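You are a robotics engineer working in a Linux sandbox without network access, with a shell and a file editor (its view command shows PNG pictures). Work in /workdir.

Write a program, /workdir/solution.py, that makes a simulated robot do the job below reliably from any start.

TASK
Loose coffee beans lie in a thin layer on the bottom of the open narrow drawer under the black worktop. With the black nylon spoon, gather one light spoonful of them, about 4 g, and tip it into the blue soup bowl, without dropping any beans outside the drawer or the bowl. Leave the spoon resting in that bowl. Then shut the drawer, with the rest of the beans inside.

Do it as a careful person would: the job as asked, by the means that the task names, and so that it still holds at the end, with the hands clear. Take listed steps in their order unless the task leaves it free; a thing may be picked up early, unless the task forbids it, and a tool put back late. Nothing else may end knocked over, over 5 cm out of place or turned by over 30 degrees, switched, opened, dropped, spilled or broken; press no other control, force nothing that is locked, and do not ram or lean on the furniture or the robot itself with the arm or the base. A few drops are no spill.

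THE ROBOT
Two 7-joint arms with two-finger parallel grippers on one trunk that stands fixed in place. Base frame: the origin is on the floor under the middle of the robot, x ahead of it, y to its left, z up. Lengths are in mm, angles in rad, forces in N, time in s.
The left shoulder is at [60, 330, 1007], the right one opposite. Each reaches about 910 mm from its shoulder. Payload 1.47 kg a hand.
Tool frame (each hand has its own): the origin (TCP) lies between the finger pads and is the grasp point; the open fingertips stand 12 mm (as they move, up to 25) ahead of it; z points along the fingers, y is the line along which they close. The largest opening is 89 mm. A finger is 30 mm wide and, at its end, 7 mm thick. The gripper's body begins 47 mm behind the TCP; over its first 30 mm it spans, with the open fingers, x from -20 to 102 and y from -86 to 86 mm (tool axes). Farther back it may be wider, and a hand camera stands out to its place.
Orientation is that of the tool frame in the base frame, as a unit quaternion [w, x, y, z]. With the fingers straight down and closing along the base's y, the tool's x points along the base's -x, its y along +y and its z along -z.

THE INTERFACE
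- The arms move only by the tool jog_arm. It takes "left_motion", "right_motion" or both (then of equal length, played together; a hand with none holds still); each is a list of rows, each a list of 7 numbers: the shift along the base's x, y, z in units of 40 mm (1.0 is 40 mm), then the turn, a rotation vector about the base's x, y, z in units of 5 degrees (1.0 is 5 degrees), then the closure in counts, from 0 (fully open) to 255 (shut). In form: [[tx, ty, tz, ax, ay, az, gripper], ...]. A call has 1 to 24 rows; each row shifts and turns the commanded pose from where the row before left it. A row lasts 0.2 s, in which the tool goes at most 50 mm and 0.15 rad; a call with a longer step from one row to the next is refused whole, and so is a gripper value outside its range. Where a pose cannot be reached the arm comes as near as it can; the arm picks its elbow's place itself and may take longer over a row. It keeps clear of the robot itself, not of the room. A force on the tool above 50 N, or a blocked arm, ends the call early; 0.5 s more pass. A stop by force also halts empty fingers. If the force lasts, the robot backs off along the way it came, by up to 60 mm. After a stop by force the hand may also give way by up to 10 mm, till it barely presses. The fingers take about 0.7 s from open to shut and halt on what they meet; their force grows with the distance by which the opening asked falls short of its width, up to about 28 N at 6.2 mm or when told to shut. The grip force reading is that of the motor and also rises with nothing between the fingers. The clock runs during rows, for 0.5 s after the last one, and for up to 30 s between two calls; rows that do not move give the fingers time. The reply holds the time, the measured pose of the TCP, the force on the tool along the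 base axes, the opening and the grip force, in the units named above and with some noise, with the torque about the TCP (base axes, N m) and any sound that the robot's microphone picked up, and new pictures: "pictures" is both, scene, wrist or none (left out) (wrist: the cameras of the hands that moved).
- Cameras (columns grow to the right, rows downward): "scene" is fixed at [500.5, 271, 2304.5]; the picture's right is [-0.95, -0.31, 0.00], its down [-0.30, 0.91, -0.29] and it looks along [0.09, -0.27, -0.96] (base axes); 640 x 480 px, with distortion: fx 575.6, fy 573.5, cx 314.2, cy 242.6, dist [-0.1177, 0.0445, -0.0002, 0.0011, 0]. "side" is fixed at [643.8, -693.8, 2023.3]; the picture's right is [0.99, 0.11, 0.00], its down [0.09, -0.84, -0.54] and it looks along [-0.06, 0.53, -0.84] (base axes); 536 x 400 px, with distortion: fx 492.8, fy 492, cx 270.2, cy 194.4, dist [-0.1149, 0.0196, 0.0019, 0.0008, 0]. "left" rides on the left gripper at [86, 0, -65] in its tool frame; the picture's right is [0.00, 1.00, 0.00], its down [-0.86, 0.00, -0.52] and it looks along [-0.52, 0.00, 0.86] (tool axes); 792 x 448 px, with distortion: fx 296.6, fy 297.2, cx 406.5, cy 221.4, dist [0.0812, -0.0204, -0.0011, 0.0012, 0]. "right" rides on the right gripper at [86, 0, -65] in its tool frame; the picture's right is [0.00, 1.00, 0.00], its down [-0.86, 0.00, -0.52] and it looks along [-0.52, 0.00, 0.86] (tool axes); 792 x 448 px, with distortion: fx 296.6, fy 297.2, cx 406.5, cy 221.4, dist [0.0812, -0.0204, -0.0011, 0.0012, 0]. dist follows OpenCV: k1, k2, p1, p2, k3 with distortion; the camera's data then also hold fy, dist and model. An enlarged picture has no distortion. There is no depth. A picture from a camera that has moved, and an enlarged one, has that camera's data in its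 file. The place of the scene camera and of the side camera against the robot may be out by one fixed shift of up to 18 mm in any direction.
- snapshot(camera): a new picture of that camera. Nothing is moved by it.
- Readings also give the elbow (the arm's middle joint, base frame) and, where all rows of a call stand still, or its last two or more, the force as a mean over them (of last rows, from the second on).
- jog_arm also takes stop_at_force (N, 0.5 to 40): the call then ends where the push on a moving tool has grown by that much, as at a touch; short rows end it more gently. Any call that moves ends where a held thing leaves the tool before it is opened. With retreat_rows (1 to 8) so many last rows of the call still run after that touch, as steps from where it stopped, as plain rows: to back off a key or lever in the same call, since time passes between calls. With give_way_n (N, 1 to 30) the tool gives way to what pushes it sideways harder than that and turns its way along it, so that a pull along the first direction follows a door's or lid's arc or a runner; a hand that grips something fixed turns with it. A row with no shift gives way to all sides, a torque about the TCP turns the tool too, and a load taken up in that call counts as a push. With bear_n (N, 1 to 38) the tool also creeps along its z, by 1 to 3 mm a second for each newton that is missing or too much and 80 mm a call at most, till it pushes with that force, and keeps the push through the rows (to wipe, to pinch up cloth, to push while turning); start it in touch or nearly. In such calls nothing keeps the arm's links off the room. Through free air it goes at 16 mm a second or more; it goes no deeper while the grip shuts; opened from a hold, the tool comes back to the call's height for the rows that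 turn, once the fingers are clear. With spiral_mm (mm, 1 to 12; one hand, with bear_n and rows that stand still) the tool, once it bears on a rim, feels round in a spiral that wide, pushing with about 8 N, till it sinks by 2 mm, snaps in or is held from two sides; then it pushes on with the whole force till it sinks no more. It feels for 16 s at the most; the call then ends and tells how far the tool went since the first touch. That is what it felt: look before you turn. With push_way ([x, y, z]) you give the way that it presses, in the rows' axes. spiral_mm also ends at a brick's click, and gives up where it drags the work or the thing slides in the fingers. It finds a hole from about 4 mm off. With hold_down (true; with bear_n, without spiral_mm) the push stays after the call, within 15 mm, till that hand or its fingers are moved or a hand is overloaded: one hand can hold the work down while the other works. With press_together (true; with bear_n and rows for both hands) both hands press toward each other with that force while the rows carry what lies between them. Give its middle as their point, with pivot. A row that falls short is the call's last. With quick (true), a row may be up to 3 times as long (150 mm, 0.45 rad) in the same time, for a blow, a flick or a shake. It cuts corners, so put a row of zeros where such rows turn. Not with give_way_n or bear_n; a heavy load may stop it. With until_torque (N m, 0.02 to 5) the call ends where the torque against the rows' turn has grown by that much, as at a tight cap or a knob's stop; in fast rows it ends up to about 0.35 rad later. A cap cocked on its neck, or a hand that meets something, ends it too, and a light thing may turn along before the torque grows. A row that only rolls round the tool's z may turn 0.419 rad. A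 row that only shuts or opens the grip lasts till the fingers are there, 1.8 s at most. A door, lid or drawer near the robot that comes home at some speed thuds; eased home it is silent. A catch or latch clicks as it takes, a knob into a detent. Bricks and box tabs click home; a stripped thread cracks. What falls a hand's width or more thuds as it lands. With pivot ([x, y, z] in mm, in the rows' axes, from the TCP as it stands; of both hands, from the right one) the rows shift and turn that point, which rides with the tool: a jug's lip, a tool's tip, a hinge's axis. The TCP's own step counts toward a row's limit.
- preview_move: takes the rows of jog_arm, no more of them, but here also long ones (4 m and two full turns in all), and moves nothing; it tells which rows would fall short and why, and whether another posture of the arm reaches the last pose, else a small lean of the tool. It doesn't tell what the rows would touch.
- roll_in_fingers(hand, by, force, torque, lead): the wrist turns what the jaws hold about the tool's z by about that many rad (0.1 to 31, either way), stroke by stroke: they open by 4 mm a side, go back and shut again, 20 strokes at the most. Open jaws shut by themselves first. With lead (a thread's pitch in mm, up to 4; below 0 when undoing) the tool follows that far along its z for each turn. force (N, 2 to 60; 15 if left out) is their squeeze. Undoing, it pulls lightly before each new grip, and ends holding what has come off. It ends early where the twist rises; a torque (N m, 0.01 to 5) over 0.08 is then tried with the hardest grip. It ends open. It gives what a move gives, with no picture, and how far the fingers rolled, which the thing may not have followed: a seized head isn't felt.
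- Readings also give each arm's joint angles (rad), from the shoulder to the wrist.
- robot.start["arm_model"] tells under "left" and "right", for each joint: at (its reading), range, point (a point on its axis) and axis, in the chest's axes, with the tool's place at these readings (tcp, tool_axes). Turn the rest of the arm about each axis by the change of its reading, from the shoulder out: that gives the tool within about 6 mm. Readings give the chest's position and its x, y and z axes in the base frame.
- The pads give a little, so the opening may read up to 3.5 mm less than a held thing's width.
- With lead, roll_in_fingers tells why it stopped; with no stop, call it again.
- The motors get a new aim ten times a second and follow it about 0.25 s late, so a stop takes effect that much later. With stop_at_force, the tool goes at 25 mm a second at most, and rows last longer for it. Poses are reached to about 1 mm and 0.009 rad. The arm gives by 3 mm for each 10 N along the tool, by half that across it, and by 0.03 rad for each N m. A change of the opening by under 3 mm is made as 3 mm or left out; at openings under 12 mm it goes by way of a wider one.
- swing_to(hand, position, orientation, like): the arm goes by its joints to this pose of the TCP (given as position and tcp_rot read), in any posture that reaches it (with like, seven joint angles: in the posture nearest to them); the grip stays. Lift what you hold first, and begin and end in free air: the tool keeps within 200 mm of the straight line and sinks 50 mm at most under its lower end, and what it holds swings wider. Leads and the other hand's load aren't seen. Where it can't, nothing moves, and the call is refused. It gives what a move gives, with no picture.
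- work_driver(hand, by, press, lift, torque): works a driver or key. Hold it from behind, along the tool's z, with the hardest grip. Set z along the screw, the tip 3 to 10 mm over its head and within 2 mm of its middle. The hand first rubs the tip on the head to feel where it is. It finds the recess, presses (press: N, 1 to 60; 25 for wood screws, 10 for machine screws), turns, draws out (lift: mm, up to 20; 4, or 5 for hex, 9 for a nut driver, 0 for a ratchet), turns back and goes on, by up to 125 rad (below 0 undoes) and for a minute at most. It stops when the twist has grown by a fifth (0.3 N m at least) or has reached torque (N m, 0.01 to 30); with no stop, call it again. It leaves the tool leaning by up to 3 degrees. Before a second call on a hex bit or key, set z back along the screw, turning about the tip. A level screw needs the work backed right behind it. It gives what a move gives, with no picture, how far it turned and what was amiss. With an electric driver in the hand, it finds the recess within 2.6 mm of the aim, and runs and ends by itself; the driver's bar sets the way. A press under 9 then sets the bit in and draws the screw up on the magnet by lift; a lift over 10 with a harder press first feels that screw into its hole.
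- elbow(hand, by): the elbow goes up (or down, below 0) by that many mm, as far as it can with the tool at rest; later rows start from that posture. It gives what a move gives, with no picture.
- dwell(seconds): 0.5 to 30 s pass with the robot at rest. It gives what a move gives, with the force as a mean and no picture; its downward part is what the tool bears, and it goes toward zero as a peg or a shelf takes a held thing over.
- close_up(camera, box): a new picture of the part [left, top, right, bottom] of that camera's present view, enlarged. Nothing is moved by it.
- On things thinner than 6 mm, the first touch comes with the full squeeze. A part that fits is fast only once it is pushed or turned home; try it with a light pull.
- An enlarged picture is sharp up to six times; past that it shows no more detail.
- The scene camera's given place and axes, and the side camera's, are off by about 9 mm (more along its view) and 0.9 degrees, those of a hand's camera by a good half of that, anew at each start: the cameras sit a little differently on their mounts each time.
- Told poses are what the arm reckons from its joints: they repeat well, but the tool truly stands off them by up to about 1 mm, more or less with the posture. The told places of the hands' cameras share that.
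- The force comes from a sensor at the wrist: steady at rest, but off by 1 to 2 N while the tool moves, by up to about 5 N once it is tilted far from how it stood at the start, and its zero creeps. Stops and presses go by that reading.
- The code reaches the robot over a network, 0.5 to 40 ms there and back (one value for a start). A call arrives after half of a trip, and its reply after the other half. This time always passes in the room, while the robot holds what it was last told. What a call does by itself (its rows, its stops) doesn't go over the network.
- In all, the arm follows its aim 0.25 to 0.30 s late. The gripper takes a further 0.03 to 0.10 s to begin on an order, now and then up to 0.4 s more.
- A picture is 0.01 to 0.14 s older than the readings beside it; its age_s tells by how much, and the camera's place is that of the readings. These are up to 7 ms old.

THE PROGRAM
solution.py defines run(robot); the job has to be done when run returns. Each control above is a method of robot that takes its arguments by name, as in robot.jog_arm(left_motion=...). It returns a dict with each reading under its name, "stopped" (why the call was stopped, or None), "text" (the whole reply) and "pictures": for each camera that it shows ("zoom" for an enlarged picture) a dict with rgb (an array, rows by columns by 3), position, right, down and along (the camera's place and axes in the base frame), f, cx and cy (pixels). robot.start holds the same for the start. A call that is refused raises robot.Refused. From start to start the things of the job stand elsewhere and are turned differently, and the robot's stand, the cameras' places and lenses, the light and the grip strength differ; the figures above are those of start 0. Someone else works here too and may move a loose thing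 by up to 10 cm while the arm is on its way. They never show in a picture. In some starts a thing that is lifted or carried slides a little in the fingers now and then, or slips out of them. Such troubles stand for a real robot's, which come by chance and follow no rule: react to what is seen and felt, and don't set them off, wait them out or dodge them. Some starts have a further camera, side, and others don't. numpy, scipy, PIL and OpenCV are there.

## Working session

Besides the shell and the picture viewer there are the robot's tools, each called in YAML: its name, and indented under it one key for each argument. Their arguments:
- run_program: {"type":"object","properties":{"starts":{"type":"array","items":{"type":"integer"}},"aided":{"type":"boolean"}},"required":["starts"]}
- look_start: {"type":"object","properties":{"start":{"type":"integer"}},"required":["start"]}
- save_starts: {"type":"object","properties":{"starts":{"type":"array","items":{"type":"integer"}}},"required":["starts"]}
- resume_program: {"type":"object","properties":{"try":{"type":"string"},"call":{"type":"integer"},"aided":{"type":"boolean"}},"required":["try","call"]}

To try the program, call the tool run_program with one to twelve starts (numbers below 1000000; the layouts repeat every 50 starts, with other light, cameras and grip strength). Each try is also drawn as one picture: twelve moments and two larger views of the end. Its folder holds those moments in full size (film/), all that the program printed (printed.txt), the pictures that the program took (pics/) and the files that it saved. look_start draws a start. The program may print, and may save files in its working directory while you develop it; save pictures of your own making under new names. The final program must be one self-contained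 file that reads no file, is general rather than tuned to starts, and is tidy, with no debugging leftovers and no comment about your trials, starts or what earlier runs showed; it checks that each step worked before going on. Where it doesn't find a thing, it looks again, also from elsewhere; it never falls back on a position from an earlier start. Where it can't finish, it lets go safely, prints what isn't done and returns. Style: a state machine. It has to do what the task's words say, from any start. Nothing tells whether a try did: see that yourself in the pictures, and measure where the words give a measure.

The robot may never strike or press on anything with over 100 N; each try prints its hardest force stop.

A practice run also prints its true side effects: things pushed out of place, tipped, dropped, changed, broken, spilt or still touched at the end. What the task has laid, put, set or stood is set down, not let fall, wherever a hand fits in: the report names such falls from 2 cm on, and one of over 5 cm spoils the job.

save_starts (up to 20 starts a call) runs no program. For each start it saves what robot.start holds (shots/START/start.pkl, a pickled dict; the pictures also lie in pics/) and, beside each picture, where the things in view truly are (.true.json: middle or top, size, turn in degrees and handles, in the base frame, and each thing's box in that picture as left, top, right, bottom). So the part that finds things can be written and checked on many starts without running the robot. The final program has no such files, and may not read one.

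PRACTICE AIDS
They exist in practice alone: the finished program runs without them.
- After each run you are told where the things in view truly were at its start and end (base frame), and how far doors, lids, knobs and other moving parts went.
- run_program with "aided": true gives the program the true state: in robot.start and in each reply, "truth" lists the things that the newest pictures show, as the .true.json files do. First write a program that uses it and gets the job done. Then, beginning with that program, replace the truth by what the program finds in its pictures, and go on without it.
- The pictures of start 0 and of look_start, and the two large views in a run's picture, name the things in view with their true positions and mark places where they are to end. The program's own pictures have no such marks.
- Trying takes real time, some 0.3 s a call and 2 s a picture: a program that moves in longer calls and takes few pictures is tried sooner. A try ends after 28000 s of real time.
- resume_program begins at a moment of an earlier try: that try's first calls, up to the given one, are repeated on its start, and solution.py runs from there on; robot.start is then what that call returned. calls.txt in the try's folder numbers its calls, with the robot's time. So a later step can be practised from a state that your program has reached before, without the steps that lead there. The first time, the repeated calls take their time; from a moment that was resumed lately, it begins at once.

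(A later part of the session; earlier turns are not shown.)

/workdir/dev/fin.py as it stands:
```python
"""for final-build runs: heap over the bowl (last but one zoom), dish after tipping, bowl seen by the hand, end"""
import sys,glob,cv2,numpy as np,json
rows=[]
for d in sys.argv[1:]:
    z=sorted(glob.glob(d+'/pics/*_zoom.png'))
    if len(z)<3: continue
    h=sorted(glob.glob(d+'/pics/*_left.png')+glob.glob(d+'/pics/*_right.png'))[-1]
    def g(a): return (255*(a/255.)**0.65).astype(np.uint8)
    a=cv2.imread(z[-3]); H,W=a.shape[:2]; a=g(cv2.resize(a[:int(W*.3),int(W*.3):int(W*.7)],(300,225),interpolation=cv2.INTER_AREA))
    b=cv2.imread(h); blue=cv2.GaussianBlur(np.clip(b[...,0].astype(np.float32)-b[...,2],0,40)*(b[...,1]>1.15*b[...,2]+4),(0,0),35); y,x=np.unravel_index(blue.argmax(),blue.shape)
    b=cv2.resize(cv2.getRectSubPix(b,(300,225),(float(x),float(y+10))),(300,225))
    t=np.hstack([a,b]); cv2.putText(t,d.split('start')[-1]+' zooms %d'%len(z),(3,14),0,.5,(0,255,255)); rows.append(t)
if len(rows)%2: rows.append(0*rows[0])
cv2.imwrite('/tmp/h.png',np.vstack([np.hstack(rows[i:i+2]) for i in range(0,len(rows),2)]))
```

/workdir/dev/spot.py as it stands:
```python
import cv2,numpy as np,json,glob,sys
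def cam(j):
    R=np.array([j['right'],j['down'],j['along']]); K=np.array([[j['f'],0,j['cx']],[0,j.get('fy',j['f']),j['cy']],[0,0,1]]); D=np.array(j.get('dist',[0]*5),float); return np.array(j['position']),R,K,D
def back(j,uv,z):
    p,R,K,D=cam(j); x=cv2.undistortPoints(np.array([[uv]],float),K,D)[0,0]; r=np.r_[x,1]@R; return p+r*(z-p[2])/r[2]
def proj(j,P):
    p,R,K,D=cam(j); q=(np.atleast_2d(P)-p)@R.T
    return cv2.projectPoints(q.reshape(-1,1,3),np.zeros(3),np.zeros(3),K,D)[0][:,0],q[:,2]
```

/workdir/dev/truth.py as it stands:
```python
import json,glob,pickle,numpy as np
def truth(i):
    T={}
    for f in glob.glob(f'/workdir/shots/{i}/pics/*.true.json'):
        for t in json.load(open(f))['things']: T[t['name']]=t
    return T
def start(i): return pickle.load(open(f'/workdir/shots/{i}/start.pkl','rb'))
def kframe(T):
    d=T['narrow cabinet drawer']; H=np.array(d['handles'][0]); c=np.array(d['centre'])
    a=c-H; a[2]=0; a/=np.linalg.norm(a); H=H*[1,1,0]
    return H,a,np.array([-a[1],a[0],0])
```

run_program:
  starts: [955154,765672,139977,891448,184488,455524,738687,914486,209044,585793,877863,102392]

```text
start 955154: the program ran to its end; ended at 225 s after 114 calls; force stops 0; side effects: none; picture: runs/086_start955154/film.png
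truly, at the start (base frame, mm): nylon spoon middle [890.0, 166.0, 919.0], turned 113.0 degrees; narrow cabinet drawer middle [503.0, -200.0, 767.0], slid to 420.0 (shut 0.0, open 430.0); soup bowl middle [801.0, -47.0, 943.0], turned -1.0 degrees
truly, at the end (base frame, mm): nylon spoon middle [752.0, -22.0, 966.0], turned -117.0 degrees; narrow cabinet drawer middle [920.0, -248.0, 767.0], slid to -0.0 (shut 0.0, open 430.0); soup bowl middle [801.0, -47.0, 943.0], turned -1.0 degrees; dishwasher start button middle [700.0, -11.0, 805.0], slid to -0.0 (shut 0.0, open 2.0); dishwasher dry button middle [704.0, 23.0, 805.0], slid to -0.0 (shut 0.0, open 2.0); dishwasher cycle button middle [708.0, 53.0, 812.0], slid to -0.0 (shut 0.0, open 2.0); front left burner knob middle [617.0, -555.0, 842.0], turned to 0.0 degrees (shut 0.0, open 200.0); sign slider middle [718.0, 192.0, 599.0], slid to -0.0 (shut 0.0, open 88.0)
truly, parts that move: narrow cabinet drawer slides from 0 (shut) to 430 (open) mm: 420 at the start, -0 to 420 on the way, -0 at the end; dishwasher cycle button slides from 0 (shut) to 2 (open) mm: -0 at the start, -0 to -0 on the way, -0 at the end; dishwasher dry button slides from 0 (shut) to 2 (open) mm: -0 at the start, -0 to -0 on the way, -0 at the end; dishwasher start button slides from 0 (shut) to 2 (open) mm: -0 at the start, -0 to -0 on the way, -0 at the end; front left burner knob turns from 0 (shut) to 200 (open) degrees: 0 at the start, 0 to 0 on the way, 0 at the end; sign slider slides from 0 (shut) to 88 (open) mm: -0 at the start, -0 to -0 on the way, -0 at the end; foil box lid turns from 0 (shut) to 130 (open) degrees: 58 at the start, 58 to 58 on the way, 58 at the end; narrow cabinet door turns from 0 (shut) to 100 (open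) degrees: 0 at the start, 0 to 0 on the way, 0 at the end

start 765672: the program ran to its end; ended at 156 s after 77 calls; force stops 0; side effects: none; picture: runs/086_start765672/film.png
truly, at the start (base frame, mm): nylon spoon middle [769.0, 426.0, 919.0], turned -75.0 degrees; narrow cabinet drawer middle [418.0, -84.0, 767.0], slid to 420.0 (shut 0.0, open 430.0); soup bowl middle [756.0, 39.0, 943.0], turned 32.0 degrees
truly, at the end (base frame, mm): nylon spoon middle [707.0, 60.0, 966.0], turned -115.0 degrees; narrow cabinet drawer middle [835.0, -33.0, 767.0], slid to -0.0 (shut 0.0, open 430.0); soup bowl middle [756.0, 40.0, 943.0], turned 32.0 degrees; front left burner knob middle [613.0, -402.0, 842.0], turned to 0.0 degrees (shut 0.0, open 200.0); sign slider middle [535.0, 348.0, 599.0], slid to -0.0 (shut 0.0, open 88.0)
truly, parts that move: narrow cabinet drawer slides from 0 (shut) to 430 (open) mm: 420 at the start, -0 to 420 on the way, -0 at the end; dishwasher cycle button slides from 0 (shut) to 2 (open) mm: -0 at the start, -0 to -0 on the way, -0 at the end; dishwasher dry button slides from 0 (shut) to 2 (open) mm: -0 at the start, -0 to -0 on the way, -0 at the end; dishwasher start button slides from 0 (shut) to 2 (open) mm: -0 at the start, -0 to -0 on the way, -0 at the end; front left burner knob turns from 0 (shut) to 200 (open) degrees: 0 at the start, 0 to 0 on the way, 0 at the end; foil box lid turns from 0 (shut) to 130 (open) degrees: 58 at the start, 58 to 58 on the way, 58 at the end; sign slider slides from 0 (shut) to 88 (open) mm: -0 at the start, -0 to -0 on the way, -0 at the end; back left burner knob turns from 0 (shut) to 200 (open) degrees: 0 at the start, 0 to 0 on the way, 0 at the end

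start 139977: the program ran to its end; ended at 206 s after 99 calls; force stops 0; side effects: none; picture: runs/086_start139977/film.png
truly, at the start (base frame, mm): nylon spoon middle [866.0, 70.0, 919.0], turned -6.0 degrees; narrow cabinet drawer middle [402.0, -172.0, 767.0], slid to 420.0 (shut 0.0, open 430.0); soup bowl middle [725.0, -116.0, 943.0], turned -20.0 degrees
truly, at the end (base frame, mm): nylon spoon middle [682.0, -88.0, 965.0], turned -124.0 degrees; narrow cabinet drawer middle [821.0, -201.0, 767.0], slid to -0.0 (shut 0.0, open 430.0); soup bowl middle [725.0, -115.0, 943.0], turned -20.0 degrees; dishwasher start button middle [590.0, 26.0, 805.0], slid to -0.0 (shut 0.0, open 2.0); dishwasher cycle button middle [594.0, 90.0, 812.0], slid to -0.0 (shut 0.0, open 2.0); front left burner knob middle [534.0, -522.0, 842.0], turned to 0.0 degrees (shut 0.0, open 200.0); sign slider middle [598.0, 230.0, 599.0], slid to -0.0 (shut 0.0, open 88.0)
truly, parts that move: narrow cabinet drawer slides from 0 (shut) to 430 (open) mm: 420 at the start, -0 to 420 on the way, -0 at the end; front left burner knob turns from 0 (shut) to 200 (open) degrees: 0 at the start, 0 to 0 on the way, 0 at the end; dishwasher cycle button slides from 0 (shut) to 2 (open) mm: -0 at the start, -0 to -0 on the way, -0 at the end; dishwasher dry button slides from 0 (shut) to 2 (open) mm: -0 at the start, -0 to -0 on the way, -0 at the end; dishwasher start button slides from 0 (shut) to 2 (open) mm: -0 at the start, -0 to -0 on the way, -0 at the end; foil box lid turns from 0 (shut) to 130 (open) degrees: 58 at the start, 58 to 58 on the way, 58 at the end; sign slider slides from 0 (shut) to 88 (open) mm: -0 at the start, -0 to -0 on the way, -0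 at the end; back left burner knob turns from 0 (shut) to 200 (open) degrees: 0 at the start, 0 to 0 on the way, 0 at the end

start 891448: the program ran to its end; ended at 216 s after 105 calls; force stops 0; side effects: none; picture: runs/086_start891448/film.png
truly, at the start (base frame, mm): nylon spoon middle [808.0, 131.0, 919.0], turned 128.0 degrees; narrow cabinet drawer middle [435.0, -27.0, 767.0], slid to 420.0 (shut 0.0, open 430.0); soup bowl middle [791.0, -91.0, 943.0], turned -7.0 degrees
truly, at the end (base frame, mm): nylon spoon middle [750.0, -67.0, 962.0], turned -115.0 degrees; narrow cabinet drawer middle [855.0, -36.0, 767.0], slid to -0.0 (shut 0.0, open 430.0); soup bowl middle [791.0, -91.0, 943.0], turned -7.0 degrees; dishwasher start button middle [614.0, 180.0, 805.0], slid to -0.0 (shut 0.0, open 2.0); dishwasher dry button middle [615.0, 214.0, 805.0], slid to -0.0 (shut 0.0, open 2.0); dishwasher cycle button middle [616.0, 244.0, 812.0], slid to -0.0 (shut 0.0, open 2.0); front left burner knob middle [582.0, -370.0, 842.0], turned to 0.0 degrees (shut 0.0, open 200.0); sign slider middle [613.0, 384.0, 599.0], slid to -0.0 (shut 0.0, open 88.0)
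truly, parts that move: narrow cabinet drawer slides from 0 (shut) to 430 (open) mm: 420 at the start, -0 to 420 on the way, -0 at the end; dishwasher cycle button slides from 0 (shut) to 2 (open) mm: -0 at the start, -0 to -0 on the way, -0 at the end; dishwasher dry button slides from 0 (shut) to 2 (open) mm: -0 at the start, -0 to -0 on the way, -0 at the end; dishwasher start button slides from 0 (shut) to 2 (open) mm: -0 at the start, -0 to -0 on the way, -0 at the end; front left burner knob turns from 0 (shut) to 200 (open) degrees: 0 at the start, 0 to 0 on the way, 0 at the end; foil box lid turns from 0 (shut) to 130 (open) degrees: 58 at the start, 58 to 58 on the way, 58 at the end; sign slider slides from 0 (shut) to 88 (open) mm: -0 at the start, -0 to -0 on the way, -0 at the end; back left burner knob turns from 0 (shut) to 200 (open) degrees: 0 at the start, 0 to 0 on the way, 0 at the end

start 184488: the program ran to its end; ended at 309 s after 163 calls; force stops 0; side effects: none; picture: runs/086_start184488/film.png
truly, at the start (base frame, mm): nylon spoon middle [691.0, -54.0, 919.0], turned -11.0 degrees; narrow cabinet drawer middle [393.0, -237.0, 767.0], slid to 420.0 (shut 0.0, open 430.0); soup bowl middle [749.0, -353.0, 943.0], turned -19.0 degrees
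truly, at the end (base frame, mm): nylon spoon middle [714.0, -321.0, 964.0], turned -132.0 degrees; narrow cabinet drawer middle [810.0, -283.0, 767.0], slid to -0.0 (shut 0.0, open 430.0); soup bowl middle [750.0, -353.0, 943.0], turned -20.0 degrees; dishwasher start button middle [590.0, -47.0, 805.0], slid to -0.0 (shut 0.0, open 2.0); dishwasher dry button middle [594.0, -13.0, 805.0], slid to -0.0 (shut 0.0, open 2.0); dishwasher cycle button middle [597.0, 17.0, 812.0], slid to -0.0 (shut 0.0, open 2.0); front left burner knob middle [510.0, -591.0, 842.0], turned to 0.0 degrees (shut 0.0, open 200.0); sign slider middle [607.0, 156.0, 599.0], slid to -0.0 (shut 0.0, open 88.0)
truly, parts that move: narrow cabinet drawer slides from 0 (shut) to 430 (open) mm: 420 at the start, -0 to 420 on the way, -0 at the end; dishwasher start button slides from 0 (shut) to 2 (open) mm: -0 at the start, -0 to -0 on the way, -0 at the end; dishwasher dry button slides from 0 (shut) to 2 (open) mm: -0 at the start, -0 to -0 on the way, -0 at the end; front left burner knob turns from 0 (shut) to 200 (open) degrees: 0 at the start, 0 to 0 on the way, 0 at the end; dishwasher cycle button slides from 0 (shut) to 2 (open) mm: -0 at the start, -0 to -0 on the way, -0 at the end; foil box lid turns from 0 (shut) to 130 (open) degrees: 58 at the start, 58 to 58 on the way, 58 at the end; sign slider slides from 0 (shut) to 88 (open) mm: -0 at the start, -0 to -0 on the way, -0 at the end; back left burner knob turns from 0 (shut) to 200 (open) degrees: 0 at the start, 0 to 0 on the way, 0 at the end

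start 455524: the program ran to its end; ended at 238 s after 116 calls; force stops 0; side effects: none; picture: runs/086_start455524/film.png
truly, at the start (base frame, mm): nylon spoon middle [906.0, 175.0, 919.0], turned -43.0 degrees; narrow cabinet drawer middle [418.0, -71.0, 767.0], slid to 420.0 (shut 0.0, open 430.0); soup bowl middle [750.0, -192.0, 943.0], turned -10.0 degrees
truly, at the end (base frame, mm): nylon spoon middle [714.0, -162.0, 963.0], turned -128.0 degrees; narrow cabinet drawer middle [836.0, -106.0, 767.0], slid to -0.0 (shut 0.0, open 430.0); soup bowl middle [750.0, -192.0, 943.0], turned -10.0 degrees; dishwasher start button middle [610.0, 124.0, 805.0], slid to -0.0 (shut 0.0, open 2.0); dishwasher dry button middle [612.0, 158.0, 805.0], slid to -0.0 (shut 0.0, open 2.0); dishwasher cycle button middle [615.0, 188.0, 812.0], slid to -0.0 (shut 0.0, open 2.0); front left burner knob middle [544.0, -422.0, 842.0], turned to 0.0 degrees (shut 0.0, open 200.0); sign slider middle [621.0, 328.0, 599.0], slid to -0.0 (shut 0.0, open 88.0)
truly, parts that move: narrow cabinet drawer slides from 0 (shut) to 430 (open) mm: 420 at the start, -0 to 420 on the way, -0 at the end; dishwasher cycle button slides from 0 (shut) to 2 (open) mm: -0 at the start, -0 to -0 on the way, -0 at the end; dishwasher dry button slides from 0 (shut) to 2 (open) mm: -0 at the start, -0 to -0 on the way, -0 at the end; dishwasher start button slides from 0 (shut) to 2 (open) mm: -0 at the start, -0 to -0 on the way, -0 at the end; front left burner knob turns from 0 (shut) to 200 (open) degrees: 0 at the start, 0 to 0 on the way, 0 at the end; foil box lid turns from 0 (shut) to 130 (open) degrees: 58 at the start, 58 to 58 on the way, 58 at the end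; sign slider slides from 0 (shut) to 88 (open) mm: -0 at the start, -0 to -0 on the way, -0 at the end; back left burner knob turns from 0 (shut) to 200 (open) degrees: 0 at the start, 0 to 0 on the way, 0 at the end

start 738687: the program ran to its end; ended at 193 s after 98 calls; force stops 0; side effects: none; picture: runs/086_start738687/film.png
truly, at the start (base frame, mm): nylon spoon middle [666.0, 81.0, 919.0], turned 110.0 degrees; narrow cabinet drawer middle [391.0, -98.0, 767.0], slid to 420.0 (shut 0.0, open 430.0); soup bowl middle [795.0, -80.0, 943.0], turned -154.0 degrees
truly, at the end (base frame, mm): nylon spoon middle [753.0, -57.0, 963.0], turned -122.0 degrees; narrow cabinet drawer middle [809.0, -61.0, 767.0], slid to -0.0 (shut 0.0, open 430.0); soup bowl middle [795.0, -81.0, 943.0], turned -154.0 degrees; dishwasher start button middle [546.0, 127.0, 805.0], slid to -0.0 (shut 0.0, open 2.0); dishwasher dry button middle [543.0, 161.0, 805.0], slid to -0.0 (shut 0.0, open 2.0); dishwasher cycle button middle [541.0, 191.0, 812.0], slid to -0.0 (shut 0.0, open 2.0); front left burner knob middle [576.0, -422.0, 842.0], turned to 0.0 degrees (shut 0.0, open 200.0); sign slider middle [522.0, 330.0, 599.0], slid to -0.0 (shut 0.0, open 88.0)
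truly, parts that move: narrow cabinet drawer slides from 0 (shut) to 430 (open) mm: 420 at the start, -0 to 420 on the way, -0 at the end; dishwasher start button slides from 0 (shut) to 2 (open) mm: -0 at the start, -0 to -0 on the way, -0 at the end; dishwasher dry button slides from 0 (shut) to 2 (open) mm: -0 at the start, -0 to -0 on the way, -0 at the end; dishwasher cycle button slides from 0 (shut) to 2 (open) mm: -0 at the start, -0 to -0 on the way, -0 at the end; front left burner knob turns from 0 (shut) to 200 (open) degrees: 0 at the start, 0 to 0 on the way, 0 at the end; foil box lid turns from 0 (shut) to 130 (open) degrees: 58 at the start, 58 to 58 on the way, 58 at the end; sign slider slides from 0 (shut) to 88 (open) mm: -0 at the start, -0 to -0 on the way, -0 at the end; back left burner knob turns from 0 (shut) to 200 (open) degrees: 0 at the start, 0 to 0 on the way, 0 at the end

start 914486: the program ran to its end; ended at 283 s after 149 calls; force stops 0; side effects: none; picture: runs/086_start914486/film.png
truly, at the start (base frame, mm): nylon spoon middle [715.0, -5.0, 919.0], turned 5.0 degrees; narrow cabinet drawer middle [415.0, -199.0, 767.0], slid to 420.0 (shut 0.0, open 430.0); soup bowl middle [811.0, -249.0, 943.0], turned 21.0 degrees
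truly, at the end (base frame, mm): nylon spoon middle [772.0, -223.0, 963.0], turned -128.0 degrees; narrow cabinet drawer middle [835.0, -193.0, 767.0], slid to -0.0 (shut 0.0, open 430.0); soup bowl middle [809.0, -251.0, 943.0], turned 19.0 degrees; dishwasher start button middle [587.0, 14.0, 805.0], slid to -0.0 (shut 0.0, open 2.0); dishwasher cycle button middle [586.0, 78.0, 812.0], slid to -0.0 (shut 0.0, open 2.0); front left burner knob middle [576.0, -536.0, 842.0], turned to 0.0 degrees (shut 0.0, open 200.0); sign slider middle [577.0, 217.0, 599.0], slid to -0.0 (shut 0.0, open 88.0)
truly, parts that move: narrow cabinet drawer slides from 0 (shut) to 430 (open) mm: 420 at the start, -0 to 420 on the way, -0 at the end; dishwasher cycle button slides from 0 (shut) to 2 (open) mm: -0 at the start, -0 to -0 on the way, -0 at the end; dishwasher dry button slides from 0 (shut) to 2 (open) mm: -0 at the start, -0 to -0 on the way, -0 at the end; dishwasher start button slides from 0 (shut) to 2 (open) mm: -0 at the start, -0 to -0 on the way, -0 at the end; front left burner knob turns from 0 (shut) to 200 (open) degrees: 0 at the start, 0 to 0 on the way, 0 at the end; foil box lid turns from 0 (shut) to 130 (open) degrees: 58 at the start, 58 to 58 on the way, 58 at the end; sign slider slides from 0 (shut) to 88 (open) mm: -0 at the start, -0 to -0 on the way, -0 at the end; back left burner knob turns from 0 (shut) to 200 (open) degrees: 0 at the start, 0 to 0 on the way, 0 at the end

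start 209044: the program ran to its end; ended at 236 s after 111 calls; force stops 0; side effects: none; picture: runs/086_start209044/film.png
truly, at the start (base frame, mm): nylon spoon middle [840.0, 158.0, 919.0], turned -15.0 degrees; narrow cabinet drawer middle [425.0, -59.0, 767.0], slid to 420.0 (shut 0.0, open 430.0); soup bowl middle [803.0, -140.0, 943.0], turned -156.0 degrees
truly, at the end (base frame, mm): nylon spoon middle [760.0, -113.0, 964.0], turned -123.0 degrees; narrow cabinet drawer middle [843.0, -102.0, 767.0], slid to -0.0 (shut 0.0, open 430.0); soup bowl middle [803.0, -140.0, 943.0], turned -156.0 degrees; front left burner knob middle [545.0, -412.0, 842.0], turned to 0.0 degrees (shut 0.0, open 200.0); sign slider middle [636.0, 336.0, 599.0], slid to -0.0 (shut 0.0, open 88.0)
truly, parts that move: narrow cabinet drawer slides from 0 (shut) to 430 (open) mm: 420 at the start, -0 to 420 on the way, -0 at the end; dishwasher cycle button slides from 0 (shut) to 2 (open) mm: -0 at the start, -0 to -0 on the way, -0 at the end; dishwasher dry button slides from 0 (shut) to 2 (open) mm: -0 at the start, -0 to -0 on the way, -0 at the end; dishwasher start button slides from 0 (shut) to 2 (open) mm: -0 at the start, -0 to -0 on the way, -0 at the end; front left burner knob turns from 0 (shut) to 200 (open) degrees: 0 at the start, 0 to 0 on the way, 0 at the end; foil box lid turns from 0 (shut) to 130 (open) degrees: 58 at the start, 58 to 58 on the way, 58 at the end; sign slider slides from 0 (shut) to 88 (open) mm: -0 at the start, -0 to -0 on the way, -0 at the end; back left burner knob turns from 0 (shut) to 200 (open) degrees: 0 at the start, 0 to 0 on the way, 0 at the end

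start 585793: the program ran to its end; ended at 273 s after 132 calls; force stops 0; side effects: none; picture: runs/086_start585793/film.png
truly, at the start (base frame, mm): nylon spoon middle [617.0, 352.0, 919.0], turned 160.0 degrees; narrow cabinet drawer middle [587.0, -98.0, 767.0], slid to 420.0 (shut 0.0, open 430.0); soup bowl middle [739.0, 239.0, 943.0], turned 132.0 degrees
truly, at the end (base frame, mm): nylon spoon middle [690.0, 245.0, 965.0], turned -97.0 degrees; narrow cabinet drawer middle [913.0, 167.0, 767.0], slid to -0.0 (shut 0.0, open 430.0); soup bowl middle [739.0, 239.0, 943.0], turned 132.0 degrees; dishwasher start button middle [590.0, 175.0, 805.0], slid to -0.0 (shut 0.0, open 2.0); front left burner knob middle [921.0, -264.0, 842.0], turned to 0.0 degrees (shut 0.0, open 200.0); sign slider middle [457.0, 330.0, 599.0], slid to -0.0 (shut 0.0, open 88.0)
truly, parts that move: narrow cabinet drawer slides from 0 (shut) to 430 (open) mm: 420 at the start, -0 to 420 on the way, -0 at the end; dishwasher start button slides from 0 (shut) to 2 (open) mm: -0 at the start, -0 to -0 on the way, -0 at the end; dishwasher dry button slides from 0 (shut) to 2 (open) mm: -0 at the start, -0 to -0 on the way, -0 at the end; dishwasher cycle button slides from 0 (shut) to 2 (open) mm: -0 at the start, -0 to -0 on the way, -0 at the end; front left burner knob turns from 0 (shut) to 200 (open) degrees: 0 at the start, 0 to 0 on the way, 0 at the end; foil box lid turns from 0 (shut) to 130 (open) degrees: 58 at the start, 58 to 58 on the way, 58 at the end; sign slider slides from 0 (shut) to 88 (open) mm: -0 at the start, -0 to -0 on the way, -0 at the end; back left burner knob turns from 0 (shut) to 200 (open) degrees: 0 at the start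, 0 to 0 on the way, 0 at the end

start 877863: the program ran to its end; ended at 195 s after 100 calls; force stops 0; side effects: none; picture: runs/086_start877863/film.png
truly, at the start (base frame, mm): nylon spoon middle [544.0, 788.0, 919.0], turned 39.0 degrees; narrow cabinet drawer middle [455.0, 108.0, 767.0], slid to 420.0 (shut 0.0, open 430.0); soup bowl middle [714.0, 221.0, 943.0], turned 140.0 degrees
truly, at the end (base frame, mm): nylon spoon middle [668.0, 233.0, 963.0], turned -93.0 degrees; narrow cabinet drawer middle [779.0, 376.0, 767.0], slid to -0.0 (shut 0.0, open 430.0); soup bowl middle [714.0, 221.0, 943.0], turned 139.0 degrees; dishwasher start button middle [456.0, 382.0, 805.0], slid to -0.0 (shut 0.0, open 2.0); front left burner knob middle [791.0, -55.0, 842.0], turned to 0.0 degrees (shut 0.0, open 200.0); sign slider middle [321.0, 535.0, 599.0], slid to -0.0 (shut 0.0, open 88.0)
truly, parts that move: narrow cabinet drawer slides from 0 (shut) to 430 (open) mm: 420 at the start, -0 to 420 on the way, -0 at the end; dishwasher start button slides from 0 (shut) to 2 (open) mm: -0 at the start, -0 to -0 on the way, -0 at the end; dishwasher dry button slides from 0 (shut) to 2 (open) mm: -0 at the start, -0 to -0 on the way, -0 at the end; dishwasher cycle button slides from 0 (shut) to 2 (open) mm: -0 at the start, -0 to -0 on the way, -0 at the end; front left burner knob turns from 0 (shut) to 200 (open) degrees: 0 at the start, 0 to 0 on the way, 0 at the end; foil box lid turns from 0 (shut) to 130 (open) degrees: 58 at the start, 58 to 58 on the way, 58 at the end; sign slider slides from 0 (shut) to 88 (open) mm: -0 at the start, -0 to -0 on the way, -0 at the end; back left burner knob turns from 0 (shut) to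 200 (open) degrees: 0 at the start, 0 to 0 on the way, 0 at the end

start 102392: the program ran to its end; ended at 213 s after 103 calls; force stops 0; side effects: none; picture: runs/086_start102392/film.png
truly, at the start (base frame, mm): nylon spoon middle [808.0, -95.0, 919.0], turned -53.0 degrees; narrow cabinet drawer middle [401.0, -151.0, 767.0], slid to 420.0 (shut 0.0, open 430.0); soup bowl middle [663.0, -251.0, 943.0], turned -178.0 degrees
truly, at the end (base frame, mm): nylon spoon middle [630.0, -215.0, 964.0], turned -131.0 degrees; narrow cabinet drawer middle [820.0, -185.0, 767.0], slid to -0.0 (shut 0.0, open 430.0); soup bowl middle [663.0, -251.0, 943.0], turned -178.0 degrees; dishwasher start button middle [593.0, 45.0, 805.0], slid to -0.0 (shut 0.0, open 2.0); dishwasher dry button middle [595.0, 79.0, 805.0], slid to -0.0 (shut 0.0, open 2.0); dishwasher cycle button middle [598.0, 109.0, 812.0], slid to -0.0 (shut 0.0, open 2.0); front left burner knob middle [528.0, -502.0, 842.0], turned to 0.0 degrees (shut 0.0, open 200.0); sign slider middle [604.0, 248.0, 599.0], slid to -0.0 (shut 0.0, open 88.0)
truly, parts that move: narrow cabinet drawer slides from 0 (shut) to 430 (open) mm: 420 at the start, -0 to 420 on the way, -0 at the end; dishwasher cycle button slides from 0 (shut) to 2 (open) mm: -0 at the start, -0 to -0 on the way, -0 at the end; dishwasher dry button slides from 0 (shut) to 2 (open) mm: -0 at the start, -0 to -0 on the way, -0 at the end; dishwasher start button slides from 0 (shut) to 2 (open) mm: -0 at the start, -0 to -0 on the way, -0 at the end; front left burner knob turns from 0 (shut) to 200 (open) degrees: 0 at the start, 0 to 0 on the way, 0 at the end; foil box lid turns from 0 (shut) to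 130 (open) degrees: 58 at the start, 58 to 58 on the way, 58 at the end; sign slider slides from 0 (shut) to 88 (open) mm: -0 at the start, -0 to -0 on the way, -0 at the end; back left burner knob turns from 0 (shut) to 200 (open) degrees: 0 at the start, 0 to 0 on the way, 0 at the end
```

```bash
cd /workdir && tail runs/086*/printed.txt | grep -v '^$' | grep -B1 -v '==>' ; python3 dev/stray.py runs/086*; python3 dev/fin.py runs/086*; python3 -c "
import cv2; a=cv2.imread('/tmp/a.png'); cv2.imwrite('/tmp/a.png',a[:180])"
```

```text
12 runs
```

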